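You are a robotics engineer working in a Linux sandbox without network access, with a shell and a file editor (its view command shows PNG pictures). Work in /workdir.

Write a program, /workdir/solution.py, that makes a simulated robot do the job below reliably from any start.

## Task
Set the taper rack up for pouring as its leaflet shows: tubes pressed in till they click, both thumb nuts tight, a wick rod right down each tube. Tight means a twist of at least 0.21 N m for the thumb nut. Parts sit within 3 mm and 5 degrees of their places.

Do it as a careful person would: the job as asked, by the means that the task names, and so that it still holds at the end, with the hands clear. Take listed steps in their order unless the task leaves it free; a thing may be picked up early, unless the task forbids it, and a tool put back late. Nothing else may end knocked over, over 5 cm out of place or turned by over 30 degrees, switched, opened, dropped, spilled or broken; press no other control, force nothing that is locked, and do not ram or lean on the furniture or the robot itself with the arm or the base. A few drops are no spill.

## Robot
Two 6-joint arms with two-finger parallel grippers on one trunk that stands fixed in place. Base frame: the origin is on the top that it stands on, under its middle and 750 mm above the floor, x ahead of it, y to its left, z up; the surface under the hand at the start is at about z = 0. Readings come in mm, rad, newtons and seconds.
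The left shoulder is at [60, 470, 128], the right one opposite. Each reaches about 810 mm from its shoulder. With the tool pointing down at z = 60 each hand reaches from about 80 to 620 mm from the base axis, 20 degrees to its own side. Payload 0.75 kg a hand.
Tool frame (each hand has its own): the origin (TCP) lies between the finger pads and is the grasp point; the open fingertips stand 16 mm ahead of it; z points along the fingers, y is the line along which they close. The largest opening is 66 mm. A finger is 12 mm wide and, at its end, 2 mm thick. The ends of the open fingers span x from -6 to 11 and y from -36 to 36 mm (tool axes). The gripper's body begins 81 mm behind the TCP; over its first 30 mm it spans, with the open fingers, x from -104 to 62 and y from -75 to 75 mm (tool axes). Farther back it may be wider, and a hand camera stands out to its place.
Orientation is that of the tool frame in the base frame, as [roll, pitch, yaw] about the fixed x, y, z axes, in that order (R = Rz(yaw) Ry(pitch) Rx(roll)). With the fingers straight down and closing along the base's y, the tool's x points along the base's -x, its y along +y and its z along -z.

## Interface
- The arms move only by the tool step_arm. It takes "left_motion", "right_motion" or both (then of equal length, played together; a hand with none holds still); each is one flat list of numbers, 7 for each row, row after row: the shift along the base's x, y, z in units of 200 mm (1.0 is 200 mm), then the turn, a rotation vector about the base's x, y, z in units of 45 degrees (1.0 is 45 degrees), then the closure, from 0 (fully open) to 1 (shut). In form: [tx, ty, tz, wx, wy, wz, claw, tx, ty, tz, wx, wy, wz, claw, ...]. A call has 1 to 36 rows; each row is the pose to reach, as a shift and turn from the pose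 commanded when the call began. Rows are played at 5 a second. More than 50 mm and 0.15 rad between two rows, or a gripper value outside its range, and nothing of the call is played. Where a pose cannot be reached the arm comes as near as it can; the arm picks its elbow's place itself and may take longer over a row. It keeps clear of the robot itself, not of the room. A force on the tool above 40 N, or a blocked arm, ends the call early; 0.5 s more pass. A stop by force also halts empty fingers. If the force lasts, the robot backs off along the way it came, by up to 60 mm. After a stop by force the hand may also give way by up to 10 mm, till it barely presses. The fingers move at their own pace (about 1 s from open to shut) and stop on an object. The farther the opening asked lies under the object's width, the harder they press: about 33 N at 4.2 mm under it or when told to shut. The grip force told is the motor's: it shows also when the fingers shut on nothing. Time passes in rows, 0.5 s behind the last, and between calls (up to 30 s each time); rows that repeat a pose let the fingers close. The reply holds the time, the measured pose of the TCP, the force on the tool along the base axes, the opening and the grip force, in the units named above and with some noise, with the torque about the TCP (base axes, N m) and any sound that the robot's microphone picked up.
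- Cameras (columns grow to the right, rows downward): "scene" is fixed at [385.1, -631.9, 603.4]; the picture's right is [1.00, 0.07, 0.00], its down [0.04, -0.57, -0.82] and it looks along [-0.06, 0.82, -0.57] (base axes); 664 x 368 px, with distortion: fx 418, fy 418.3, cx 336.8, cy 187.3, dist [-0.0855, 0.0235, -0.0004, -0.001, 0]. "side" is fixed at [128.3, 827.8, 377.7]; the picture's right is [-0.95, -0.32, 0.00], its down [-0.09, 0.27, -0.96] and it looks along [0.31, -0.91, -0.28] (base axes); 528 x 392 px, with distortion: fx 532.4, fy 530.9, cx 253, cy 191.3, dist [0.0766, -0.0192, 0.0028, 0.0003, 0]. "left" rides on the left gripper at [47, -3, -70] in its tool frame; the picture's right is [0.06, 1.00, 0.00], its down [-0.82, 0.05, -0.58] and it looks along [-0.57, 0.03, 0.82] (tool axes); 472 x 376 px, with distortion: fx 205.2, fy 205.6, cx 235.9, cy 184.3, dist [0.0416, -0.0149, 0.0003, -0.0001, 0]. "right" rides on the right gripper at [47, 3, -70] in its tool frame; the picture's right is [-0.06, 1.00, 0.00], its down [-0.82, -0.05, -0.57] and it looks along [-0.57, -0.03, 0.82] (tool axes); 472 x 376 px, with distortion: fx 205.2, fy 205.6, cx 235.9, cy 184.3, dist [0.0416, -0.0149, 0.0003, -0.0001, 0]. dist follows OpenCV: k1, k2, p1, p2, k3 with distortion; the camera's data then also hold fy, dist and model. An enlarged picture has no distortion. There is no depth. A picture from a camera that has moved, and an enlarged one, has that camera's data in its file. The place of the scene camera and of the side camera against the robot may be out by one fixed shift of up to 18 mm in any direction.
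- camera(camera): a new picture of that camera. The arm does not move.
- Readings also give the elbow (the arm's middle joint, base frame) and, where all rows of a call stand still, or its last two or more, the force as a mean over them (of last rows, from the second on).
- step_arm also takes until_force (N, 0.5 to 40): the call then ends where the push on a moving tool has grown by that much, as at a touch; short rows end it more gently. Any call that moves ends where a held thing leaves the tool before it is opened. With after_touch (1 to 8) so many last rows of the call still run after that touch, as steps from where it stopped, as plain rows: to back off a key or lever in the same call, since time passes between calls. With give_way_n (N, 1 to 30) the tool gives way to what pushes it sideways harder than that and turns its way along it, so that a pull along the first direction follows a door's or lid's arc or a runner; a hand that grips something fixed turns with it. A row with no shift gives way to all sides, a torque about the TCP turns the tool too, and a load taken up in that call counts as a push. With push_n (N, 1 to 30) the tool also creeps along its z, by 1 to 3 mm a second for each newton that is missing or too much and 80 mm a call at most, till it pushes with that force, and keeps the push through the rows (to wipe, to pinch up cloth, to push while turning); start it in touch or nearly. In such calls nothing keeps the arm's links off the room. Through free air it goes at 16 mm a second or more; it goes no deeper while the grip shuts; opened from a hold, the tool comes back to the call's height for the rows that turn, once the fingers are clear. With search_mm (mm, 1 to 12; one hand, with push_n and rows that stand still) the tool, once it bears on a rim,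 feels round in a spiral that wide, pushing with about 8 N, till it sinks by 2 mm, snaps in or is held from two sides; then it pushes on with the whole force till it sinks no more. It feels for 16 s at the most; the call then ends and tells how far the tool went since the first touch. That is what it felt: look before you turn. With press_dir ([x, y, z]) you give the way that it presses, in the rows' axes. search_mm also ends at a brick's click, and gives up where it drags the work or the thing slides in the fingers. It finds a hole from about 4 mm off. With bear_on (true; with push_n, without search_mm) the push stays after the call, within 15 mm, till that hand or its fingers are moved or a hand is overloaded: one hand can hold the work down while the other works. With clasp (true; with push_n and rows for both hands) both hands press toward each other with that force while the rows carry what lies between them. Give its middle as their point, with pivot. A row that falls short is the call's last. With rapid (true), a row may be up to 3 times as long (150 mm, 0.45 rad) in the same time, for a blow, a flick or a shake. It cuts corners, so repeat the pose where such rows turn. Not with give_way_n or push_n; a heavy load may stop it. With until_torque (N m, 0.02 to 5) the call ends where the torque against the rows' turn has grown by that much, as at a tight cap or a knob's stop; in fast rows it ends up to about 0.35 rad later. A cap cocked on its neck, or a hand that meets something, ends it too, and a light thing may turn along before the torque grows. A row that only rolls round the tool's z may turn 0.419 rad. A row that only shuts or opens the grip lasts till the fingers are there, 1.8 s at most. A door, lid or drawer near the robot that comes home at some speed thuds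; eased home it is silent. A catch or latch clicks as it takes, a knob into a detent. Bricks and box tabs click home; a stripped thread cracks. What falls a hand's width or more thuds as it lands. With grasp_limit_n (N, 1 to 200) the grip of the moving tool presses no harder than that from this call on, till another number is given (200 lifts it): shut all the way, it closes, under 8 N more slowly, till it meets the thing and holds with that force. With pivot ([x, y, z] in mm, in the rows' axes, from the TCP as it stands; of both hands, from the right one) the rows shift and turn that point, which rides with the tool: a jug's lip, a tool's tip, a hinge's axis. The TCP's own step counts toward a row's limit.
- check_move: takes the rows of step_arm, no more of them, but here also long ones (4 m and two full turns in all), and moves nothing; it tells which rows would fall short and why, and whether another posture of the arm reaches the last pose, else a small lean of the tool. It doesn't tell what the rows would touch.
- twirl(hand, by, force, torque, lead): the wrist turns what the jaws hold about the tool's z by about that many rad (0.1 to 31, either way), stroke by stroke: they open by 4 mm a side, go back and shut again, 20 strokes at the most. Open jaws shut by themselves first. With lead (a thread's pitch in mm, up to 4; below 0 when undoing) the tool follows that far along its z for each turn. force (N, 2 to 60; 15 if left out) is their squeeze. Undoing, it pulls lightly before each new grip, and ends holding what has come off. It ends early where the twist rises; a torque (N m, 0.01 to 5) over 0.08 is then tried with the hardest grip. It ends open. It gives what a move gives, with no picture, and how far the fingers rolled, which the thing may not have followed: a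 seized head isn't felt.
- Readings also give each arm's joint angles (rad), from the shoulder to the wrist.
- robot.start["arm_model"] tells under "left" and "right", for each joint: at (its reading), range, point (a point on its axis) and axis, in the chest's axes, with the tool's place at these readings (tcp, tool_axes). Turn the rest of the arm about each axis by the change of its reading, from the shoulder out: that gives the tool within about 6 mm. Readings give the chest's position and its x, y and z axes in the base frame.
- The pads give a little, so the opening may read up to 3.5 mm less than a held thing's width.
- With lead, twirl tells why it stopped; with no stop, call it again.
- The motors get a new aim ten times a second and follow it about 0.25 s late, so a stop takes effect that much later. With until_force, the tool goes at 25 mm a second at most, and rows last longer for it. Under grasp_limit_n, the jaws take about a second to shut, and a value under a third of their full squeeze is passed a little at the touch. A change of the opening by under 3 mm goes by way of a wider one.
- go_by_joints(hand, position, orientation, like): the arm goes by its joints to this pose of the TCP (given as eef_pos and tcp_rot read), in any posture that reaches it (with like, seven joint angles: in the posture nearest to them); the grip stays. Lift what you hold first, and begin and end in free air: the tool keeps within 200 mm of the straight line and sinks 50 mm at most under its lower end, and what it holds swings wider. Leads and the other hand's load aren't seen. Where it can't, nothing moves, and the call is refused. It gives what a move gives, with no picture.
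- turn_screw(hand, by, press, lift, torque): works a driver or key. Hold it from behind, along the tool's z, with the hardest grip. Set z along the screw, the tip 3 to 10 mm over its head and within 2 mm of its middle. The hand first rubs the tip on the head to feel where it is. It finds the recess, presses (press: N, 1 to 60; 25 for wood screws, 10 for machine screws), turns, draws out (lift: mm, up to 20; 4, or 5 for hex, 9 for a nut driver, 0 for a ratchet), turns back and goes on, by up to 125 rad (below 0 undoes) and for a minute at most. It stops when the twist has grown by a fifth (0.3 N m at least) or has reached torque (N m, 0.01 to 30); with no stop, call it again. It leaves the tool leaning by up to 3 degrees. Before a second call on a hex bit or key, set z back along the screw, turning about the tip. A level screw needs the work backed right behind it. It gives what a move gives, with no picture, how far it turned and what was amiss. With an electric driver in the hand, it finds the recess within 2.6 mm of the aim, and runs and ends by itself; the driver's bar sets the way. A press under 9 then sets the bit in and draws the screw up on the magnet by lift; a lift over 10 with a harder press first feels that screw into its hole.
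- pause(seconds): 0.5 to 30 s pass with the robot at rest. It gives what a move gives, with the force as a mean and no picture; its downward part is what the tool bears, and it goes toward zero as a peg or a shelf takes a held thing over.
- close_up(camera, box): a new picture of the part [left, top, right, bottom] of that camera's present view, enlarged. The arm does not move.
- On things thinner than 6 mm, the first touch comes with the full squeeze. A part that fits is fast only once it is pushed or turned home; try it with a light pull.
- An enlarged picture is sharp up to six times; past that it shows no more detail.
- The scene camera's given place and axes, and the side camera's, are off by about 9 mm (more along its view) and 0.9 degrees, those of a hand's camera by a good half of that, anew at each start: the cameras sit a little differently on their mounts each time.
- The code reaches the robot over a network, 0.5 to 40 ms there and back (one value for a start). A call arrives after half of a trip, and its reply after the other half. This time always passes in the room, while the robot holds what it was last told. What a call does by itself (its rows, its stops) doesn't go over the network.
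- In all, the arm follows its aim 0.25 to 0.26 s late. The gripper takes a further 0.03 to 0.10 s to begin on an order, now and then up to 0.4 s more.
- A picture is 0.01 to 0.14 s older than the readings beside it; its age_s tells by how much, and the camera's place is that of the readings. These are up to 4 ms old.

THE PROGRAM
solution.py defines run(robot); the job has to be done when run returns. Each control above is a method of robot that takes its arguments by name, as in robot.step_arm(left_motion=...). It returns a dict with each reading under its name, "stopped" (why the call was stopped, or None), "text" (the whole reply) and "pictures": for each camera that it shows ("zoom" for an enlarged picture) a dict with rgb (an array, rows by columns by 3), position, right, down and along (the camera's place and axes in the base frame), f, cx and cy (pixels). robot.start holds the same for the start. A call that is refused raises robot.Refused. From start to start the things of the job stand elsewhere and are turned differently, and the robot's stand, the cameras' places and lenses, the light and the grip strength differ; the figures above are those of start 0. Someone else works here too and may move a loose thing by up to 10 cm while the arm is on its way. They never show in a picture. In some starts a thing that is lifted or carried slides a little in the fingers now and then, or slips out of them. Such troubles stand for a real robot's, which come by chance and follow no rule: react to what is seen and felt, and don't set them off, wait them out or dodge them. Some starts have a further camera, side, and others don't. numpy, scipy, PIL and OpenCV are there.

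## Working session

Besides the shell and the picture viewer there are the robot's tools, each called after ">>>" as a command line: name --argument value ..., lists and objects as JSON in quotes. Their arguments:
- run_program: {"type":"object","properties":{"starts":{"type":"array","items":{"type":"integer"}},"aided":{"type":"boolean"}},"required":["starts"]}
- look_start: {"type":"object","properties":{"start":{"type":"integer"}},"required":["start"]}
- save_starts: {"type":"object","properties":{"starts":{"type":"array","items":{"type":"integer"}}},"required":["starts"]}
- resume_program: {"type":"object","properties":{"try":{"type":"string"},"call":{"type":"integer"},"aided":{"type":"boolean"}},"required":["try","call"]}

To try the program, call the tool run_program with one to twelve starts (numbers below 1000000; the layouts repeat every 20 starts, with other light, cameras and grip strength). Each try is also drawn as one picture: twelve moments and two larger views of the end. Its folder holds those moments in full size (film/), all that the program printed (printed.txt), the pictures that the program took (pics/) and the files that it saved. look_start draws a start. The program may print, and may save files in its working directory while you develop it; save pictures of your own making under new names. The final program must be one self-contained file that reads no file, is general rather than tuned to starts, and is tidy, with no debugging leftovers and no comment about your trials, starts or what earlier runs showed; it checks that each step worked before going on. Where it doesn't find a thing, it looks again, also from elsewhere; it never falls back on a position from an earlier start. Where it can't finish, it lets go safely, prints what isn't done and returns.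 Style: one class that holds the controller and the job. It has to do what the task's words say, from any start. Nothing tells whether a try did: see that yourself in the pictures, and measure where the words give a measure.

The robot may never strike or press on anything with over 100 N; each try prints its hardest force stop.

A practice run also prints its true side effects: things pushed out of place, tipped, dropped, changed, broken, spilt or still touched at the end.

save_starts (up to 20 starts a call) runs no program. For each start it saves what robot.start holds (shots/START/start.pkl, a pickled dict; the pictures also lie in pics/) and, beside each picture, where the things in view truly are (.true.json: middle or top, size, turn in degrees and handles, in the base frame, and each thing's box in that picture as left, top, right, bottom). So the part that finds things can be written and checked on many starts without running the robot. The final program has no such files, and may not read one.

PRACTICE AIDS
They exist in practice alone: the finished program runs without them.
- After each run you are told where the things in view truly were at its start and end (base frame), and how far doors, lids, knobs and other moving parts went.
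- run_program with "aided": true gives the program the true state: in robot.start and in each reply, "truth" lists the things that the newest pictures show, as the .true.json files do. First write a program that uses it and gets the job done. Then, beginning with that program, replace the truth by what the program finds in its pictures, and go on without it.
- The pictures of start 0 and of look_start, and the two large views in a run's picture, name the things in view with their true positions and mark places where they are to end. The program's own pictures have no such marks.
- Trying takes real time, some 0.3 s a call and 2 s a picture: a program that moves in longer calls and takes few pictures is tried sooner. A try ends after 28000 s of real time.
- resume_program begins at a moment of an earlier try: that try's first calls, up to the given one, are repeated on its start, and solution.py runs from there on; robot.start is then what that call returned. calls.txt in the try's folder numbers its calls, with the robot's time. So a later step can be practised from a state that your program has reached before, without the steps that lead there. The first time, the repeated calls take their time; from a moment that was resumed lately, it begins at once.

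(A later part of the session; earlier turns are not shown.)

```bash
cd /workdir && cat src/4find.py src/5job.py
```

```text
# First sight of a thing: a patch of its colour and size in a top view of the table.

def likeness(name, colours):
    """How much colours, relative to the table's, look like the thing's."""
    red, green, blue = np.moveaxis(colours, -1, 0)
    light = (red + green + blue) / 3 + 0.02
    reddish, warm = np.clip((red - green) / light * 4 - 1.4, 0, 1), (red - blue) / light * 6
    greenish = np.clip((green - np.maximum(red, blue)) / light * 6 - 0.6, 0, 1)
    woody = np.clip(warm - 0.6, 0, 1) * (1 - reddish)
    return {'trough': reddish, 'rod': greenish, 'rack': np.clip((0.65 - light) * 5, 0, 1) * np.clip(2 - warm, 0, 1),
            'tube': np.clip((light - 0.45) * 5, 0, 1) * np.clip(2.4 - warm, 0, 1) * (1 - greenish),
            'nut': np.clip(np.maximum((green - blue) / light * 5 - 1.6, (light - 1.15) * 5), 0, 1)}.get(name, woody)


def patch_scores(top, shown, cell, thing):
    """How well a rectangle of the thing's colour fits at each cell, and at which yaw."""
    like = (likeness(thing.name, top / np.median(top[shown], 0)) * shown).astype(np.float32)
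    half_x, half_y, _ = thing.size
    span = int(np.hypot(half_x + 20, half_y + 20) / cell)
    u, v = np.meshgrid(*2 * [np.arange(-span, span + 1) * cell])
    yaws, scores = np.arange(0, thing.period, 6 * DEG), []
    for yaw in yaws:
        cos, sin = np.cos(yaw), np.sin(yaw)
        out = np.maximum(np.abs(u * cos + v * sin) - half_x, np.abs(v * cos - u * sin) - half_y)
        inner, outer = out < 0, (out > 5) & (out < 18)
        scores.append(cv2.filter2D(like, -1, inner / inner.sum() - outer / outer.sum(), borderType=cv2.BORDER_CONSTANT))
    return np.max(scores, 0), yaws[np.argmax(scores, 0)]


def disc_scores(top, shown, cell):
    """How well an even, brassy or glaring disc with a dark hole, on bare table, fits at each cell."""
    colour = np.log(top + 10)
    face, round_it = (np.array([np.roll(colour, np.round(at[:2] / cell).astype(int), (0, 1))
                                for at in ring(0, 0, 0, radius, 12)[1]]) for radius in (9, 26))
    middle, ground = face.mean(0), np.median(round_it, 0)
    contrast = np.linalg.norm(ground - middle, axis=2)
    uneven = sum(np.sort(np.linalg.norm(a - b, axis=3), 0)[8] for a, b in ((face, middle), (round_it, ground)))
    cast = ground - np.median(colour[shown], 0)
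    strange = 2 * np.ptp(cast, axis=2) + np.abs(cast.mean(2)) / 2
    hole, tint = (middle - colour).mean(2), (middle - ground) @ (0.6, 0.5, -1)
    score = np.clip(hole * 4, 0, 1) * np.clip(tint * 10 + 0.8, 0, 1) * contrast / (contrast + 2 * uneven + 0.05)
    return score * shown / (1 + strange ** 2), 0 * score


def sightings(shot, camera, thing):
    """Likely places of a thing in a shot, as (score, x, y, yaw)."""
    cell, found = 2 if thing.name == 'nut' else 4, []
    x, y = np.meshgrid(np.arange(20, 560, cell), np.arange(-400, 540, cell))
    points = carry(inv(camera), np.c_[x.ravel(), y.ravel(), np.full(x.size, thing.size[2])])
    shown = in_view(shot, points, 1).reshape(x.shape)
    if shown.mean() < 0.01:
        return found
    top = cv2.remap(shot['image'], pixels(shot, points).reshape(*x.shape, 2).astype(np.float32), None, cv2.INTER_LINEAR)
    score, yaw = disc_scores(top, shown, cell) if thing.name == 'nut' else patch_scores(top, shown, cell, thing)
    while score.max() > 0.2 and len(found) < 4:
        at = np.unravel_index(score.argmax(), score.shape)
        found.append((score[at], x[at], y[at], yaw[at]))
        score[np.hypot(x - x[at], y - y[at]) < sum(thing.size[:2])] = 0
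    return found


# A part that has fallen: a search, in shots from two sides, among the ways in which it can rest on what is known.

def height_under(points, bodies):
    """The top of the known solids at each point's x and y; bodies are pairs of solids and their pose."""
    heights = np.zeros(points.shape[:-1])
    for solids, where in bodies:
        own = carry(inv(where), points)[..., :2]
        for kind, low, high in solids:
            inside = (((own - low[:2]) ** 2).sum(-1) < (high[0] - 1) ** 2 if kind == 'drum'
                      else ((own > low[:2] + 1) & (own < high[:2] - 1)).all(-1))
            heights = np.maximum(heights, inside * high[2])
    return heights


def colour_at(shot, name, points):
    """The likeness to a thing of what a shot shows at points of the base frame; nan where they are out of view."""
    if name not in shot:
        like = likeness(name, shot['image'] / np.median(shot['image'][~shot['mask']], 0))
        shot[name] = np.pad(np.where(shot['mask'], np.nan, like), 1, constant_values=np.nan)
    at = np.clip((pixels(shot, carry(inv(shot['camera']), points)) + 1.5).astype(int), 0, np.array(shot[name].shape[::-1]) - 1)
    return shot[name][at[..., 1], at[..., 0]]


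def shows_colour(shot, part, where):
    return np.nan_to_num(colour_at(shot, part.name, carry(where, part.skin[:6]))).mean() > 0.4


def resemblance(part, places, axes, shot, blur):
    """How well a shot shows the part with its origin at these places and its z along these axes."""
    sight = unit(shot['camera'][:3, 3] - places - axes * part.middle[2])
    rise = (sight * axes).sum(1)
    facing = unit(sight - rise[:, None] * axes)
    frames = np.stack([facing, np.cross(axes, facing), axes], 1)
    outlines = []
    for angle in np.arange(-80, 81, 20) * DEG:
        eye = part.middle + 250 * np.array([np.cos(angle), 0, np.sin(angle)])
        points, tangents, _ = visible_edges(part.shape, pose(-eye))
        keep = np.linspace(0, len(points) - 1, 20 + 60 // blur).astype(int)
        outlines.append([points[keep], points[keep] + tangents[keep]])
    outlines = np.array(outlines)[np.clip(np.round(np.arcsin(rise * 0.999) / (20 * DEG)).astype(int) + 4, 0, 8)]
    spots = pixels(shot, carry(inv(shot['camera']), outlines @ frames[:, None] + places[:, None, None]))
    layer = np.round(heading((spots[:, 1] - spots[:, 0]).T).T * 8 / np.pi + 4).astype(int) % 8
    at = np.clip((spots[:, 0] + 1.5).astype(int), 0, np.array(shot['mask'].shape[::-1]) + 1)
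    colour = np.nan_to_num(colour_at(shot, part.name, part.skin @ frames + places[:, None])).mean(1)
    return edge_field(shot, blur)[at[..., 1], at[..., 0], layer].mean(1) * (0.15 + 0.85 * colour)


def resting_poses(part, shots, bodies, centre, radius, rng, count=20000):
    """The likeliest poses of a fallen part within a radius of a point, as (score, pose), best first."""
    anchor, levels = part.skin[0, 2], np.linspace(*part.profile[[-1, 0], 0], 16)
    heights, radii = levels - anchor, np.interp(levels, *part.profile[::-1].T)

    def rate(draws, blur):
        axes = unit(draws[:, 3:])
        core, lean = draws[:, None, :3] + heights[:, None] * axes[:, None], np.hypot(axes[:, 0], axes[:, 1])
        gaps = core[..., 2] - np.outer(lean, radii) - height_under(core, bodies)
        places = draws[:, :3] - anchor * axes + np.outer(draws[:, 2] - gaps.min(1), UP)
        unpropped = np.minimum(np.abs(gaps[:, :9].min(1) - gaps[:, 9:].min(1)) / 12, np.minimum(lean * 8, 1))
        score = np.mean([resemblance(part, places, axes, shot, blur) for shot in shots], 0)
        absurd = (axes[:, 2] < -0.85) & (part is not NUT) | (gaps.min(1) < -119)
        return score * (1 - 0.2 * unpropped - absurd) * (1 - (draws[:, 2] / 25) ** 2), places, axes

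    points = rng.uniform((-radius, -radius, 4), (radius, radius, 130), (20 * count, 3)) + (*centre[:2], 0)
    odds = np.prod([np.nan_to_num(colour_at(shot, part.name, points), nan=0.1) for shot in shots], 0) + 1e-9
    draws = np.c_[rng.choice(points, count, p=odds / odds.sum()) * (1, 1, 0), rng.normal(size=(count, 3))]
    draws[:, 5] *= rng.choice([0, 0.3, 1, 3], count)
    draws = draws[np.argsort(-rate(draws, 3)[0])[:200]]
    for blur, step in ((3, 4), (3, 4), (3, 3), (2, 3), (2, 2), (2, 2), (1, 1), (1, 1), (1, 0.6), (1, 0.4)):
        draws[:, 3:] = unit(draws[:, 3:])
        shakes = rng.normal(size=(16, len(draws), 6)) * rng.uniform(0, step, (16, len(draws), 1))
        shakes[..., 3:] *= 1.5 / np.ptp(heights)
        shakes[..., :2] += rng.normal(size=(16, len(draws), 1)) * draws[:, 3:5] * step
        shakes[0] = 0
        score, places, axes = rate((draws + shakes).reshape(-1, 6), blur)
        best = score.reshape(16, -1).argmax(0) * len(draws) + np.arange(len(draws))
        best = best[np.argsort(-score[best])[:len(draws) * 7 // 8]]
        draws = (draws + shakes).reshape(-1, 6)[best]
    found = []
    for k in best:
        where = along(places[k], axes[k])
        if all(np.abs(carry(where, part.skin[:, 2:] * UP) - carry(other, part.skin[:, 2:] * UP)).max() > 15
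               or axes[k] @ other[:3, 2] < 0 for _, other in found):
            found.append((score[k], where))
    return found


SAFE_HEIGHT, WRIST_FRICTION, TIGHT = 160.0, 0.05, 0.225
SLID = spread(0, (40, 0, 0))  # a long thing that lies elsewhere along its own length still shows most of its edges
SURVEY = [('left', 130, 230, 0), ('left', 130, 230, 18), ('right', 130, -130, 0), ('right', 130, -130, 18)]
FURTHER_SURVEY = [('left', 300, 300, 8), ('right', 300, -200, 8), ('left', 260, 90, 10), ('left', 150, 420, 5),
                  ('right', 150, -300, 5)]


class Job:
    """Controller of both arms, and the job. A step that goes amiss raises RuntimeError."""

    def __init__(self, robot):
        self.robot, self.reading = robot, robot.start
        self.tubes_in, self.trough_on, self.nuts_on, self.nuts_tight, self.rods_in = [], False, [], [], []
        self.latched, self.lost, self.area = 0, {}, None
        self.left, self.right = self.arms = [arm_of(robot.start, hand) for hand in ('left', 'right')]
        self.state, self.cov = np.zeros(20), np.diag(np.tile(FLAW_SPREAD, 2) ** 2)
        self.rng, self.body = np.random.default_rng(0), robot_surface(self.arms)
        for k, arm in enumerate(self.arms):
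            arm.flaws, arm.lens = slice(10 * k, 10 * k + 10), robot.start['pictures'][arm.hand]
            arm.claw, arm.way, arm.aim = 0.0, np.zeros(6), self.read(arm)[:3, :3]
            arm.load, arm.parked, arm.calibrated = None, False, False
            given = pose_of(arm.lens['position'], [arm.lens[key] for key in ('right', 'down', 'along')])
            arm.mount = inv(self.read(arm)) @ given
        self.things = []
        self.rack = self.new_thing('rack', rack_shape(), (135, 30, 20), np.pi)
        self.rod_block = self.new_thing('rod block', block_shape(40), (50, 50, 40), np.pi / 2)
        self.tube_block = self.new_thing('tube block', block_shape(22), (50, 50, 22), np.pi / 2)
        self.trough = self.new_thing('trough', trough_shape(), (130, 25, 10), np.pi)
        self.nuts = [self.new_thing('nut', nut_shape(), (14, 14, 15), 0.1) for _ in POSTS]
        for block, part, top in ((self.tube_block, TUBE, 107), (self.rod_block, ROD, 134)):
            block.part, block.slots = part, [(*slot, top) for slot in SLOTS]
            block.filled = list(block.slots)

    def new_thing(self, name, shape, size, period):
        """A thing on the table; its x, y and yaw join the arms' flaws in the Kalman filter's state."""
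        first = len(self.state)
        self.state, self.cov = np.pad(self.state, (0, 3)), np.pad(self.cov, (0, 3))
        self.things.append(SimpleNamespace(name=name, shape=shape, size=size, period=period, part=None, filled=[],
                                           pose=None, focus=size[2], index=slice(first, first + 3)))
        return self.things[-1]

    # Readings

    def call(self, name, **arguments):
        try:
            reply = getattr(self.robot, name)(**arguments)
        except self.robot.Refused as refusal:
            raise RuntimeError(f'the robot refused a call: {refusal}') from refusal
        if 'left_eef_pos' in reply:
            self.reading = reply
        heard = str(reply.get('heard'))
        self.latched += heard.count('snap') - heard.count('pop')
        return reply

    def sense(self, arm, name):
        return np.array(self.reading[f'{arm.hand}_{name}'])

    def angles(self, arm):
        return self.sense(arm, 'joint angles')[JOINTS]

    def read(self, arm):
        return pose(self.sense(arm, 'eef_pos'), Rotation.from_euler('xyz', self.sense(arm, 'tcp_rot')).as_matrix())

    def error(self, arm, angles):
        """How far the tool truly lies from where it is read, as far as the pictures have shown."""
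        tool, jacobian = forward(arm, angles)
        return apart(tool, forward(arm, angles + flaw_effects(jacobian) @ self.state[arm.flaws])[0])

    def tool(self, arm):
        return nudged(self.read(arm), self.error(arm, self.angles(arm)))

    # Motion. Friction leaves each joint a dead band behind its command; arm.way tells on which side.

    def angles_for(self, arm, goal):
        rounding = apart(self.read(arm), forward(arm, self.angles(arm))[0])
        angles = posture(arm, goal)[0]
        for _ in range(3):
            angles = solve(arm, nudged(goal, rounding - self.error(arm, angles)), angles)[0]
        return angles

    def play(self, arm, twists, **options):
        """One row for each twist. Keeps track of the commanded axes, and of what the fingers hold."""
        rows, before = [np.r_[twist[3:] / 200, twist[:3] / (45 * DEG), arm.claw] for twist in twists], self.read(arm)
        reply = self.call('step_arm', **{f'{arm.hand}_motion': np.ravel(rows).tolist()}, **options)
        reset = 'now the measured' in (reply['stopped'] or '')
        arm.aim = self.read(arm)[:3, :3] if reset else turn(twists[-1][:3]) @ arm.aim
        if arm.load and self.sense(arm, 'finger_gap') < arm.load.part.width - 6:
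            name, arm.load = arm.load.part.name, None
            self.lost[name] = (before + self.read(arm))[:3, 3] / 2 * (1, 1, 0)
            raise RuntimeError(f'the {name} has left the fingers')
        return reply

    def step(self, arm, twists, **options):
        """Plays turns and shifts from the commanded pose, with further rows where a step is too long."""
        path = [np.zeros(6)]
        for twist in twists:
            change = twist - path[-1]
            count = 1 + int(max(np.linalg.norm(change[:3]) / 0.145, np.linalg.norm(change[3:]) / 48))
            path += list(np.linspace(path[-1], twist, count + 1)[1:])
        return self.play(arm, path[1:37], **options)

    def glide(self, arm, end, pace, **options):
        """A straight, eased move of the TCP to these joint angles, led by the joints' dead bands."""
        start = self.angles(arm)
        first, jacobian = forward(arm, start)
        before, lead = first, arm.way * dead_band(jacobian)
        whole = apart(first, forward(arm, end)[0])
        count = int(min(30, 1 + max(np.linalg.norm(whole[3:]) / pace, np.linalg.norm(whole[:3]) / 0.085)))
        way, twists = arm.way, []
        for part in np.r_[np.arange(1, count + 1) / count, 1]:
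            part = part * part * (3 - 2 * part)
            there, jacobian = forward(arm, start + part * (end - start))
            there[:3, 3] = first[:3, 3] + part * whole[3:]
< truncated lines 263-298 >
...          self.travel(arm, pose((290, 400 * side, 280), tool_axes(-20 * DEG * side)))
            arm.parked = True

    def fly(self, arm, goal, **options):
        """Up, across and down to a pose, with the other arm out of the way."""
        self.park(self.other(arm))
        self.rise(arm)
        via = self.aloft(arm, goal)
        reply = self.travel(arm, via)
        return self.travel(arm, goal, 16, **options) if np.abs(via - goal).max() > 1e-6 else reply

    def approach(self, arm, goal):
        """Straight to a pose if the hand is close to it, else through the free air above."""
        off = apart(self.tool(arm), goal)
        if np.linalg.norm(off[3:5]) < 15 and np.linalg.norm(off[:3]) < 0.3:
            return self.travel(arm, goal, 12)
        return self.fly(arm, goal)

    def settle(self, arm, goal, points, tolerance=0.5):
        """Brings points of the tool (tool axes) over their goals. Each try comes in slowly and from the side
        that the joints turn from on the way down, so that their friction acts alike every time."""
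        down = np.where(self.angles_for(arm, raised(goal, -10)) > self.angles_for(arm, goal), 1, -1)
        down[SHOULDER] = 1
        for gain in (1, 1, 0.8, 0.6) + 8 * (0.45,):
            here, jacobian = forward(arm, self.angles(arm))
            band = dead_band(jacobian)
            angles = self.angles(arm) + gain * (self.angles_for(arm, goal) - self.angles(arm)) + (down - arm.way) * band
            reply = self.step(arm, [apart(here, forward(arm, angles - down * (2 * band + 0.016) * share)[0])
                                    for share in (1, 1, 0.7, 0.45, 0.25, 0.1, 0, 0)])
            arm.way = down
            if reply['stopped'] or self.sense(arm, 'ft_force')[2] > 8:
                raise RuntimeError('the hand met something in its way')
            miss = np.atleast_2d(carry(self.tool(arm), points) - carry(goal, points))
            if np.linalg.norm(miss[:, :2], axis=1).max() < tolerance and np.abs(miss[:, 2]).max() < 1 + 2 * tolerance:
                return
            tolerance *= 1.12
        raise RuntimeError('the hand does not come to rest where it should')

    def sink(self, arm, depth, force, pace=1.5):
        """Straight down, till the push has grown by force; tells whether it has."""
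        depths = np.linspace(0, depth, min(35, int(depth / pace) + 1) + 1)[1:]
        return bool(self.step(arm, [np.r_[np.zeros(5), -z] for z in depths], until_force=force)['stopped'])

    def descend(self, arm, path, force):
        """Follows tool poses downward; tells whether it got through. The joints' friction can stop a move
        too, so only a stop without headway counts."""
        for _ in range(6):
            here = self.tool(arm)
            ahead = [apart(here, there) for there in path if there[2, 3] < here[2, 3] - 2][:12]
            if not ahead:
                return True
            if self.step(arm, ahead, until_force=force)['stopped'] and here[2, 3] - self.tool(arm)[2, 3] < 6:
                break
        return self.tool(arm)[2, 3] < path[-1][2, 3] + 6

    def take_aim(self, arm):
        """Commands the pose that is read, so that the commanded axes are known exactly."""
        place, angles = self.sense(arm, 'eef_pos') + 8 * UP, self.sense(arm, 'tcp_rot')
        self.call('go_by_joints', hand=arm.hand, position=place.tolist(), orientation=angles.tolist(),
                  like=self.sense(arm, 'joint angles').tolist())
        arm.aim, arm.way = Rotation.from_euler('xyz', angles).as_matrix(), np.zeros(6)

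    def roll(self, arm, angle, pace=0.41, **options):
        """Turns the last joint alone, clockwise as the hand sees it."""
        angles = np.linspace(0, angle, int(abs(angle) / pace) + 2)[1:]
        return self.play(arm, [np.r_[arm.aim[:, 2] * wrap(part), 0, 0, 0] for part in angles], **options)

    def jaws(self, arm, gap, **options):
        arm.claw = float(np.clip(1 - gap / 66, 0, 1))
        if self.step(arm, [np.zeros(6)] * 2, **options)['stopped'] and gap > 0:
            self.step(arm, [np.zeros(6)] * 2)

    # Seeing

    def shoot(self, arm, points=None):
        """A picture of the hand's camera; given points in the base frame, an enlarged one round them."""
        if points is None:
            picture = self.call('camera', camera=arm.hand)['pictures'][arm.hand]
        else:
            size = np.array(arm.lens['rgb'].shape[1::-1])
            spots = np.clip(pixels(arm.lens, carry(inv(self.tool(arm) @ arm.mount), points)), 0, size)
            half = size * np.clip(((np.ptp(spots, axis=0) + 24) / size).max(), 1 / 6, 0.6) / 2
            middle = np.clip((spots.min(0) + spots.max(0)) / 2, half, size - half)
            corners = np.r_[middle - half, middle + half].astype(int).tolist()
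            picture = self.call('close_up', camera=arm.hand, box=corners)['pictures']['zoom']
        shot = dict(picture, image=picture['rgb'].astype(np.float32), zoom=picture['f'] / arm.lens['f'],
                    arm=arm, read=self.read(arm), angles=self.angles(arm))
        shot['mask'], shot['camera'] = finger_mask(shot, arm.mount, self.sense(arm, 'finger_gap')), self.camera(shot)
        return shot

    def camera(self, shot):
        return nudged(shot['read'], self.error(shot['arm'], shot['angles'])) @ shot['arm'].mount

    def fit(self, shape, expected, covs, shots, blockers=()):
        """The best fit of a shape near its expected pose in camera axes: pose, share of edges found, information.
        Each further covariance allows for a mishap, and its fit counts only if it is clearly better."""
        best = None
        for cov in covs:
            starts = [expected] + search(shape, expected, cov, shots[0], blockers, self.rng)
            fit = max((refine(shape, start, expected, cov, shots[:1], blockers) for start in starts), key=lambda fit: fit[1])
            if len(shots) > 1:
                fit = refine(shape, fit[0], expected, cov, shots, blockers)
            if best is None or fit[1] > best[1] + 0.05:
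                best = fit
        return best

    def calibrate(self, arm):
        """Finds how the camera sits on the hand from the outline of the open fingers."""
        tips = carry(self.tool(arm), [(8, -45, 16), (8, 45, 16), (-10, 0, -10)])
        shots = [dict(shot, mask=shot['mask'] & False) for shot in (self.shoot(arm), self.shoot(arm, tips))]
        cov = adjoint(arm.mount) @ spread(0.4, (4, 4, 8)) @ adjoint(arm.mount).T
        seen, share, _ = self.fit(finger_shape(66), inv(arm.mount), [cov], shots)
        if share > 0.7:
            arm.mount = inv(seen)
        return share > 0.7

    def where(self, thing):
        return flat(*self.state[thing.index])

    def whole(self, thing):
        """A thing's shape with the solids of the parts that stand in it."""
        shape = thing.shape
        for slot in thing.filled:
            shape = joined(shape, thing.part.shape, slot, False)
        return shape

    def known(self, but=None):
        return [thing for thing in self.things if thing is not but and thing.pose is not None]

    def extent(self, thing):
        return carry(self.where(thing), surface(self.whole(thing)[1]))

    def blockers(self, shot, but=None):
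        """What may hide edges in a shot: solids, their pose in camera axes, and a margin."""
        arm, to_camera = shot['arm'], inv(self.camera(shot))
        found = [(self.whole(thing)[1], to_camera @ self.where(thing), 1.0) for thing in self.known(but)]
        return found + ([(arm.load.part.shape[1], inv(arm.mount) @ arm.load.held, 1.5)] if arm.load else [])

    def suppose(self, thing, place, doubt):
        """Starts a thing's estimate afresh."""
        self.state[thing.index] = place
        self.cov[thing.index, :] = self.cov[:, thing.index] = 0
        self.cov[thing.index, thing.index] = np.diag(np.square(doubt))

    def locate(self, thing, shots):
        """Fits a thing in shots from one pose, and learns its place and the arm's flaws from that."""
        arm, where = shots[0]['arm'], self.where(thing)
        camera, jacobian = self.camera(shots[0]), forward(arm, shots[0]['angles'])[1]
        from_tool = adjoint(inv(where) @ pose(shots[0]['read'][:3, 3]))
        effect = np.zeros((6, len(self.state)))
        effect[:, arm.flaws] = -from_tool @ jacobian @ flaw_effects(jacobian)
        effect[:, thing.index] = adjoint(pose(axes=where[:3, :3].T))[:, [3, 4, 2]]
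        cov = effect @ self.cov @ effect.T + from_tool @ spread(0.2, 0.7) @ from_tool.T
        expected = inv(camera) @ where
        covs = [cov, cov + SLID] if thing.period > 2 else [cov]
        seen, share, information = self.fit(self.whole(thing), expected, covs, shots, self.blockers(shots[0], thing))
        change = twist_of(inv(expected) @ seen)
        if share < (0.63 if thing.name == 'nut' else 0.55) or change @ np.linalg.solve(cov, change) > 45:
            return False
        self.state = self.state + self.cov @ effect.T @ np.linalg.solve(cov, change)
        gain = np.linalg.solve(np.eye(6) + information @ cov, information)
        self.cov = self.cov - self.cov @ effect.T @ gain @ effect @ self.cov
        thing.pose = self.camera(shots[0]) @ seen
        return True

    def look(self, arm, thing, focus=None):
        """Locates a thing from where the hand is; returns the shots, or None if it is not where it was."""
        self.cov[thing.index, thing.index] += np.diag([2, 2, 0.015]) ** 2
        shots = [self.shoot(arm), self.shoot(arm, self.extent(thing) if focus is None else focus)]
        return shots if self.locate(thing, shots) else None

    def spot(self, shape, expected, covs, shots, but=None):
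        """Pose of a part in the base frame, and the share of its edges found."""
        camera = self.camera(shots[0])
        seen, share, _ = self.fit(shape, inv(camera) @ expected, covs, shots, self.blockers(shots[0], but))
        return camera @ seen, share

    def standing(self, block, shots):
        """The parts that stand in a block, as (slot, pose), the clearest first."""
        filled, found, lean = block.filled, [], 1.5 if block.part is ROD else 0.7
        for slot in block.slots:
            cov = about(UP * (block.size[2] - slot[2]), spread((lean, lean, 0.01), (0.6, 0.6, 0.5)))
            block.filled = [other for other in block.slots if other != slot]
            where, share = self.spot(block.part.shape, block.pose @ pose(slot), [cov], shots)
            if share > 0.54 and (block.part is not ROD or shows_colour(shots[-1], ROD, where)):
                found.append((share, slot, where))
        block.filled = filled
        return [entry[1:] for entry in sorted(found, key=lambda entry: -entry[0])]

    def view(self, arm, point, distance, azimuth, tilt=0.0):
        """Brings a point into the free part of the hand's picture, leaning as little as the reach allows."""
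        axes, aim = tool_axes(azimuth, tilt), arm.mount[:3, 3] + distance * unit(np.array([-0.2, 0, 1]))
        goal = leaned(arm, pose(point - axes @ aim, axes), aim, 570)
        if not arm.load:
            self.rise(arm)
            arm.claw = 0.0
        self.fly(arm, self.aloft(arm, goal))

    def view_thing(self, arm, thing):
        x, y, yaw = self.state[thing.index]
        point = np.array([x, y, thing.focus])
        azimuth = bearing(arm, point)
        if thing.period > 2:
            azimuth += wrap(yaw + np.pi / 2 - azimuth, np.pi)
        self.view(arm, point, 240, azimuth)

    def nearest_arm(self, point):
        return min(self.arms, key=lambda arm: reach(arm, point))

    def overview(self, hand, x, y, tilt):
        arm, axes = getattr(self, hand), tool_axes(0, tilt * DEG)
        self.rise(arm)
        self.travel(arm, leaned(arm, pose(np.array([x, y, 400]) - axes @ arm.mount[:3, 3], axes)))
        return self.shoot(arm)

    def room_round(self, thing, point):
        """Level distance from a point to the nearest known thing but this one."""
        return min([footprint_gap(other, self.where(other), [point])[0] for other in self.known(thing)], default=np.inf)

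    def pick_out(self, thing, shots, arm=None):
        """Takes a close look at the likeliest sightings of a thing till one fits it."""
        tried = []
        for _, x, y, yaw in sorted((seen for shot in shots for seen in sightings(shot, self.camera(shot), thing)), reverse=True):
            point = np.array([x, y, 0])
            if len(tried) == 3 or any(np.hypot(x - u, y - v) < 25 for u, v in tried) or self.room_round(thing, point) < 12:
                continue
            tried.append((x, y))
            looker = arm or self.nearest_arm(point)
            self.suppose(thing, (x, y, yaw), (20, 20, 0.12))
            self.view_thing(looker, thing)
            shot, known = self.shoot(looker), (self.state.copy(), self.cov.copy())
            if self.locate(thing, [shot]) and self.room_round(thing, self.where(thing)[:3, 3]) > 8:
                if not thing.filled or self.standing(thing, [shot, self.shoot(looker, self.extent(thing))]):
                    thing.home = self.where(thing)
                    return True
            (self.state, self.cov), thing.pose = known, None
        return False

    def find(self, thing, shots=(), arm=None):
        """Finds a thing in the given shots, or else in new ones from above the whole table."""
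        thing.pose = None
        if self.pick_out(thing, shots, arm):
            return
        for hand, *place in SURVEY + FURTHER_SURVEY:
            self.park(self.other(getattr(self, hand)))
            if self.pick_out(thing, [self.overview(hand, *place)], arm):
                return
        raise RuntimeError(f'the {thing.name} is not to be seen')

    def inspect(self, arm, thing):
        """Close shots of a thing, after finding it again if it has been moved."""
        for _ in range(3):
            if thing.pose is not None:
                self.view_thing(arm, thing)
                shots = self.look(arm, thing)
                if shots:
                    return shots
            point = self.where(thing)[:3, 3]
            self.view(arm, point, 400, bearing(arm, point))
            self.find(thing, [self.shoot(arm)], arm)
        raise RuntimeError(f'the {thing.name} does not show clearly')

    def survey(self):
        shots = []
        for arm in self.arms:
            self.rise(arm)
        for hand, *place in SURVEY:
            shots.append(self.overview(hand, *place))
            arm = shots[-1]['arm']
            if not arm.calibrated:
                arm.calibrated = self.calibrate(arm)
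        self.find(self.rack, shots, self.left)
        self.find(self.tube_block, shots[:2], self.left)
        self.inspect(self.right, self.rack)
        self.find(self.rod_block, shots[2:], self.right)
        for thing in [self.trough] + self.nuts:
            self.find(thing, shots)
        self.area = np.percentile(np.vstack([self.extent(thing) for thing in self.things])[:, :2], (0, 100), 0)
```

```bash
cd /workdir && cat src/6steps.py
```

```text
    # Planning where the hand goes

    def obstacles(self, but=None, axis=None):
        """Points on the robot and the things, but for one thing and for what is gripped at an upright axis."""
        points = np.vstack([self.body] + [self.extent(thing) for thing in self.known(but)])
        return points if axis is None else points[np.linalg.norm(points[:, :2] - axis[:2], axis=1) > 13]

    def best_pose(self, arm, poses, gap, points, most=580, height=0):
        """Of (cost, pose) pairs, the cheapest one that the arm reaches, also that much higher, with room for the hand."""
        best = np.inf, None
        for cost, goal in sorted(poses, key=lambda pair: pair[0]):
            length = stretch(arm, raised(goal, height))
            cost += max(0, length - 555) / 40
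            if length < most and cost < best[0]:
                near = points[np.linalg.norm(points - goal[:3, 3], axis=1) < 230]
                room = min(clearance(raised(goal, z), gap, near) for z in (0, 12, 30, 60))
                cost += max(0, 9 - room) / 3 + 10 * (room < 1)
                if cost < best[0]:
                    angles, miss = posture(arm, goal)
                    cost += 3 * max(0, 0.4 - angles[WRIST])
                    if miss < 1 and angles[ELBOW] < 2.75 and cost < best[0]:
                        best = cost, goal
        return best

    def around(self, arm, point, tilts, span=150):
        """(cost, pose) pairs for the TCP at a point, facing all ways, with these tilts in degrees."""
        return [(abs(off) / 120 + tilt / 40, pose(point, tool_axes(bearing(arm, point) + off * DEG, tilt * DEG)))
                for tilt in tilts for off in range(-span, span + 1, 10)]

    def facing(self, arm, poses):
        """(cost, pose) pairs that favour the camera's side of the hand turned toward the shoulder."""
        return [(abs(wrap(heading(-goal[:3, 0]) - bearing(arm, goal[:3, 3]))) / 2, goal) for goal in poses]

    def upright(self, arm, goal, seat):
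        """The tool pose nearest to goal that holds the part along the seat's z with its tip at the seat."""
        axis = goal[:3, :3] @ arm.load.held[:3, 2]
        axes = turn(unit(np.cross(axis, seat[:3, 2])) * np.arccos(min(1, axis @ seat[:3, 2]))) @ goal[:3, :3]
        return pose(seat[:3, 3] - axes @ self.tip(arm), axes)

    # Gripping and carrying

    def grasp(self, arm, goal, gap, part, where, thing=None, doubt=spread(0.6, 1.8)):
        """Comes down on a part that is at pose where, shuts the fingers and checks what they hold."""
        grip, low = inv(where) @ goal, carry(goal, 16 * UP)[2] < 12
        hold = grip[:3, 3] if thing else UP * grip[2, 3]
        arm.claw = 1 - gap / 66
        self.approach(arm, leaned(arm, raised(goal, 45)))
        shots, cov = [self.shoot(arm), self.shoot(arm, carry(where, surface(part.shape[1])))], about(hold, doubt)
        seen, share = self.spot(part.shape, where, [cov, cov + SLID] if part is TROUGH else [cov], shots, thing)
        if share < 0.45 or np.linalg.norm(carry(seen, hold) - carry(where, hold)) > 5 * np.sqrt(doubt[3, 3]):
            raise RuntimeError(f'the {part.name} is no longer where it was seen')
        goal = pose(carry(seen, grip[:3, 3]), turn(UP * apart(where, seen)[2]) @ goal[:3, :3])
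        self.settle(arm, leaned(arm, raised(goal, 34)), (0, 0, 0), 1.0)
        stopped, miss = self.travel(arm, goal, 6, until_force=10)['stopped'], apart(goal, self.tool(arm))[3:]
        if stopped and miss[2] > 4:
            raise RuntimeError('the fingers met something on the way down')
        if np.linalg.norm(miss[:2]) > 2.5 and not stopped and not low:
            self.settle(arm, goal, (0, 0, 0), 1.3)
        self.jaws(arm, 0, grasp_limit_n=200)
        if not part.width - 5.5 < self.sense(arm, 'finger_gap') < part.width + 2:
            raise RuntimeError(f'the fingers did not shut on the {part.name}')
        held = inv(self.tool(arm)) @ seen
        held[1, 3] -= carry(held, hold)[1]
        arm.load = SimpleNamespace(part=part, held=held, source=self.tool(arm), tries=0)

    def lift(self, arm, height):
        self.travel(arm, leaned(arm, raised(self.tool(arm), height), self.tip(arm), 595), 7)

    def carrier(self):
        return next((arm for arm in self.arms if arm.load), None)

    def check_load(self, arm, shots, cov, swing=7):
        """Measures how the part lies in the fingers, where it may have slid, or swung by some degrees."""
        load, to_part = arm.load, adjoint(inv(arm.load.held))
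        cov = about(inv(load.held)[:3, 3], cov)
        covs = [cov, cov + to_part @ spread((0, swing, 0), (6, 0, 9)) @ to_part.T]
        seen, share, _ = self.fit(load.part.shape, inv(arm.mount) @ load.held, covs, shots)
        if share > 0.45:
            load.held = arm.mount @ seen

    def check_lean(self, arm):
        """Shows a tube or rod to the other hand's camera: from the side its lean in the fingers is plain to see."""
        load, other, side = arm.load, self.other(arm), np.sign(arm.shoulder[1])
        self.fly(arm, self.aloft(arm, pose((290, 90 * side, 0), tool_axes(0, lean_of(load.held)))))
        where, axes = self.tool(arm) @ load.held, tool_axes(side * np.pi / 2, 35 * DEG)
        middle, other.claw = carry(where, load.part.middle), 0.0
        self.travel(other, pose(middle + (0, -290 * side, 70) - axes @ other.mount[:3, 3], axes))
        shots = [self.shoot(other), self.shoot(other, middle + surface([drum(0, 0, -70, 70, 35)]))]
        to_part = adjoint(inv(load.held))
        seen, share = self.spot(load.part.shape, where, [to_part @ spread((0.7, 6, 0.3), 4) @ to_part.T], shots[::-1])
        if share > 0.4:
            load.held = pose(axes=turn([0, lean_of(inv(self.tool(arm)) @ seen) - lean_of(load.held), 0])) @ load.held

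    def shoot_load(self, arm):
        return self.shoot(arm, carry(self.tool(arm) @ arm.load.held, surface(arm.load.part.shape[1])))

    def release(self, arm, gap, height=45):
        arm.load = None
        self.jaws(arm, gap)
        self.lift(arm, height)

    def set_down(self, arm, goal, height=15):
        """Lowers the load toward a tool pose till it stands on something, and lets go. Returns the part's pose."""
        self.fly(arm, leaned(arm, raised(goal, height + 5), self.tip(arm)), until_force=8)
        self.settle(arm, raised(goal, height), self.tip(arm), 1.0)
        self.sink(arm, height + 13, 5)
        where = self.tool(arm) @ arm.load.held
        self.release(arm, min(66, arm.load.part.width + 14))
        return where

    def free_places(self, arms):
        """Places on the table with room all round and in easy reach of these arms, the best first."""
        points = np.vstack([self.obstacles(), *self.lost.values()])
        places = np.array([(x, y, 0) for x in range(140, 381, 30) for y in np.arange(*self.area[:, 1] + (80, -80), 30)])
        room = np.array([(np.linalg.norm(points[:, :2] - place[:2], axis=1) - points[:, 2] * 0.7).min() for place in places])
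        lengths = np.array([reach(arm, places) for arm in arms])
        merit = np.minimum(room, 70) - np.maximum(np.abs(lengths - 400) - 130, 0).sum(0) - lengths.sum(0) / 100
        return places[np.argsort(-merit)]

    # The rack: drawn a little toward the robot where its posts or holes are out of easy reach

    def on_rack(self, x, z):
        return self.rack.pose @ pose((x, 0, z))

    def add_to_rack(self, part, x, z):
        self.rack.shape = joined(self.rack.shape, part.shape, (x, 0, z))

    def look_at_rack(self, arm, focus=None):
        shots = self.look(arm, self.rack, focus)
        if not shots:
            self.inspect(arm, self.rack)
            raise RuntimeError('the rack was not where it had been seen')
        return shots

    def check_seat(self, arm, part, x, z, cov):
        """The pose of a part that should sit on the rack at x and z, or None if it does not show near there."""
        seat = self.on_rack(x, z)
        corners = surface(part.shape[1])
        corners = corners[corners[:, 2] > -40]
        shots = [self.shoot(arm), self.shoot(arm, carry(seat, np.vstack([corners + 25 * UP, 1.5 * corners])))]
        where, share = self.spot(part.shape, seat, [cov], shots[::-1])
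        return where if (shows_colour(shots[1], part, where) if part is ROD else share > 0.5) else None

    def strain(self, where):
        """By how much the work on a rack that stands there lies beyond the arms' easy reach."""
        posts, holes = (carry(where, [(x, 0, 0) for x in xs]) for xs in (POSTS, HOLES))
        rods = self.where(self.rod_block)[:3, 3]
        far = [np.min([reach(arm, posts) for arm in self.arms], 0).max(), reach(self.left, holes).max(),
               np.min([np.maximum(reach(arm, holes), reach(arm, rods)) for arm in self.arms], 0).max()]
        return np.maximum(np.array(far) - (527, 605, 700), 0) @ (2, 1, 1)

    def plan_swing(self):
        """The post to draw and the rack's pose once it has swung round its other end; None to leave the rack."""
        rack, here, points = self.rack, self.where(self.rack), self.obstacles(but=self.rack)
        points = np.vstack([points, carry(self.where(self.trough), [(0, -45, 0), (0, 45, 0)])])
        gap = footprint_gap(rack, here, points).min()
        plans = [(self.strain(here) - 30, None)]
        for x, way in itertools.product(POSTS, (-1, 1)):
            heel = here @ pose((-1.1 * x, 0, 0))
            for angle in range(2, 25):
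                there = heel @ flat(0, 0, way * angle * DEG) @ inv(heel) @ here
                off, room = apart(rack.home, there), footprint_gap(rack, there, points).min()
                if room < min(gap, 4) or np.linalg.norm(off[3:]) > 43 or abs(off[2]) > 24 * DEG:
                    break
                plans.append((self.strain(there) + 0.3 * angle + 0.8 * max(0, min(gap, 20) - room), (x, there)))
        return min(plans, key=lambda plan: plan[0])[1]

    def plan_post(self, arm, x):
        point = self.on_rack(x, 46)[:3, 3]
        return self.best_pose(arm, self.around(arm, point, range(10, 46, 5), 90), 44, self.obstacles(axis=point), height=45)

    def swing_rack(self):
        rack = self.rack
        for _ in range(3):
            plan = self.plan_swing()
            if plan is None:
                return
            arm = min(self.arms, key=lambda arm: self.plan_post(arm, plan[0])[0])
            self.inspect(arm, rack)
            x, place = self.plan_swing() or plan
            pick = self.plan_post(arm, x)[1]
            if pick is None:
                return
            self.grasp(arm, pick, 44, SimpleNamespace(name='rack', shape=rack.shape, width=16), rack.pose, rack)
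            held, arm.load = arm.load.held, None
            goal = raised(place @ inv(held), 2)
            for _ in range(3):
                left = apart(self.tool(arm), goal)
                if np.linalg.norm(left[3:5]) < 4 or self.step(arm, np.linspace(0 * left, left, 16)[1:], until_force=25)['stopped']:
                    break
            change = apart(self.where(rack), self.tool(arm) @ held)[[3, 4, 2]]
            self.suppose(rack, self.state[rack.index] + change, (8, 8, 0.08))
            self.release(arm, 60)
            self.inspect(arm, rack)

    # Parts that have fallen

    def scan(self, part, point, distance, radius):
        """Likely poses of a fallen part round a point, as (score, pose), and the two shots that show them."""
        arm, shots = self.nearest_arm(point), []
        for side in (-1, 1):
            self.view(arm, point, distance, bearing(arm, point) + side * 35 * DEG, 15 * DEG)
            size = radius + np.ptp(part.profile[:, 0]) / 2
            shots.append(self.shoot(arm, point + surface([box([-size] * 3, (size, size, 0))]) if size < 120 else None))
        bodies = [(self.whole(thing)[1], self.where(thing)) for thing in self.known()]
        return resting_poses(part, shots, bodies, point, radius + abs(part.skin[0, 2] - part.middle[2]), self.rng), shots

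    def confirm(self, part, point):
        """The pose of a fallen part that shows clearly from both sides near a point, else None."""
        found, shots = self.scan(part, point, 230, 25)
        best, cov = (0.62, None), about(part.middle, spread((3, 3, 0.01), 2 if part is NUT else 3))
        for score, where in found[:5]:
            fits = [self.spot(part.shape, where, [cov], [shot]) for shot in shots]
            again = [self.spot(part.shape, fit[0], [cov], [shot]) for fit, shot in zip(fits[::-1], shots)]
            (one, first), (two, second) = (max(pair, key=lambda fit: fit[1]) for pair in zip(fits, again))
            share = (first + second + min(first, second)) / 3 + score - found[0][0]
            if score > 0.17 and share > best[0]:
                best = share, one @ twisted(twist_of(inv(one) @ two) / 2)
        return best[1]

    def seek(self, part, everywhere=True):
        """The pose of a fallen part, looked for where it was lost and then all over the table; None if unseen."""
        start, tried = self.lost.get(part.name, np.r_[self.area.mean(0), 0]), []
        points = [np.array([x, y, 0]) for x in (130, 280, 430) for y in np.linspace(*self.area[:, 1], 5)]
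        for point in [start] + everywhere * sorted(points, key=lambda point: np.linalg.norm(point - start)):
            limit = len(tried) + 3
            for score, where in self.scan(part, point, 350, 150)[0]:
                middle = carry(where, part.middle)
                if score > 0.13 and len(tried) < limit and all(np.linalg.norm((middle - other)[:2]) > 25 for other in tried):
                    tried.append(middle)
                    where = self.confirm(part, middle)
                    if where is not None:
                        self.lost[part.name] = carry(where, part.middle) * (1, 1, 0)
                        return where
        return None

    def grips(self, part, where, lean, hold, gap, rolls=range(0, 360, 12)):
        """(cost, pose) pairs for the hand across a part that lies anyhow. lean: the tool's tilt were the part upright.
        The fingertips stay above the part's underside, and the hand above the table and among the job's things."""
        where, found = along(where[:3, 3], where[:3, 2]), []
        point = carry(where, UP * hold)
        floor = point[2] - part.width / 2 * np.hypot(*where[:2, 2]) - 20 * max(0, abs(where[2, 2]) - 0.7)
        for roll in rolls:
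            axes = where[:3, :3] @ tool_axes(roll * DEG, lean * DEG)
            if axes[2, 2] < -0.7:
                ends = [(x, y, 16) for x in (-4, 7) for y in (-gap / 2, gap / 2)] @ axes.T
                back = max(10 * (part is NUT), (max(floor, 0) + 0.5 - point[2] - ends[:, 2].min()) / -axes[2, 2])
                goal = pose(point - axes @ (2, 0, back), axes)
                corners = hand_corners(goal)
                beyond = np.r_[corners[:, :2] - self.area[1], self.area[0] - corners[:, :2] - (200, 0)].max()
                if back < 14 and corners[:, 2].min() > 6:
                    found.append((max(0, beyond) / 15 + 3 * abs(axes[2, 1]) + back / 14, goal))
        return found

    def plan_grip(self, arm, part, where, choices):
        """Cost and tool pose of the best grip on a fallen part, of choices of (cost, lean, hold)."""
        gap = part.width + 16
        poses = [(cost + more + abs(wrap(heading(-goal[:3, 0]) - bearing(arm, goal[:3, 3]))) / 4, goal)
                 for cost, lean, hold in choices for more, goal in self.grips(part, where, lean, hold, gap)]
        return self.best_pose(arm, poses, gap, self.obstacles(), 590, 45)

    def pick_up(self, arm, part, where, goal):
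        self.grasp(arm, goal, part.width + 16, part, where, doubt=spread((1.5, 1.5, 0.01), 3))
        arm.load.source = None
        self.lift(arm, 45)

    def plan_shift(self, part, where):
        """Cost, arm and tool pose for taking a fallen part anyhow: a nut nearly along its axis, others across it."""
        choices = [(abs(lean) / 5 if part is NUT else abs(abs(lean) - 90) / 20, lean, hold)
                   for lean in range(-145, 146, 5 if part is NUT else 15) for hold in part.holds]
        plans = [(*self.plan_grip(arm, part, where, choices), arm) for arm in self.arms]
        return min(plans, key=lambda plan: plan[0] + reach(plan[2], where[:3, 3]) / 200)

    def lay_down(self, arm, taker, choice=None):
        """Sets the load on a free place: a nut as upright as the hand can lean, a tube or rod on its side and
        so turned that the arm taker can grip it with this choice of (lean, hold)."""
        part, held, points = arm.load.part, arm.load.held, self.obstacles()
        lean, poses = lean_of(held), []
        tilt = np.clip(lean if part is NUT else lean - np.sign(lean) * np.pi / 2, -38 * DEG, 38 * DEG)
        for place, off in itertools.product(self.free_places([arm, taker])[:16 if choice else 4], range(-160, 161, 20)):
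            goal = pose(axes=tool_axes(bearing(arm, place) + off * DEG, tilt))
            goal = pose(place - np.r_[carry(goal @ held, part.middle)[:2], underside(part, goal @ held)]) @ goal
            ends = carry(goal @ held, np.linspace(*part.profile[[0, -1], 0], 7)[:, None] * UP) * (1, 1, 0)
            cost = abs(off) / 120 + max(0, 45 - np.linalg.norm((points[:, None] - ends)[..., :2], axis=2).min()) / 5
            if choice:
                lying = along(ends[0] + UP * part.width / 2, unit(ends[0] - ends[-1]))
                grips = self.grips(part, lying, *choice, part.width + 16, (0, 180))
                cost += min(12, self.best_pose(taker, grips, part.width + 16, points, 570, 45)[0])
            poses.append((cost, goal))
        goal = self.best_pose(arm, poses, part.width + 14, points, 590, 45)[1]
        if goal is None:
            raise RuntimeError(f'there is no place to set the {part.name} down')
        self.lost[part.name] = carry(goal @ held, part.middle) * (1, 1, 0)
        return self.set_down(arm, goal)

    def put_back(self, arm):
        """Returns the load to where it stood, or lays it down if it was picked up from a fall."""
        if arm.load.source is None:
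            self.lay_down(arm, arm)
        else:
            self.set_down(arm, arm.load.source, 40)
```

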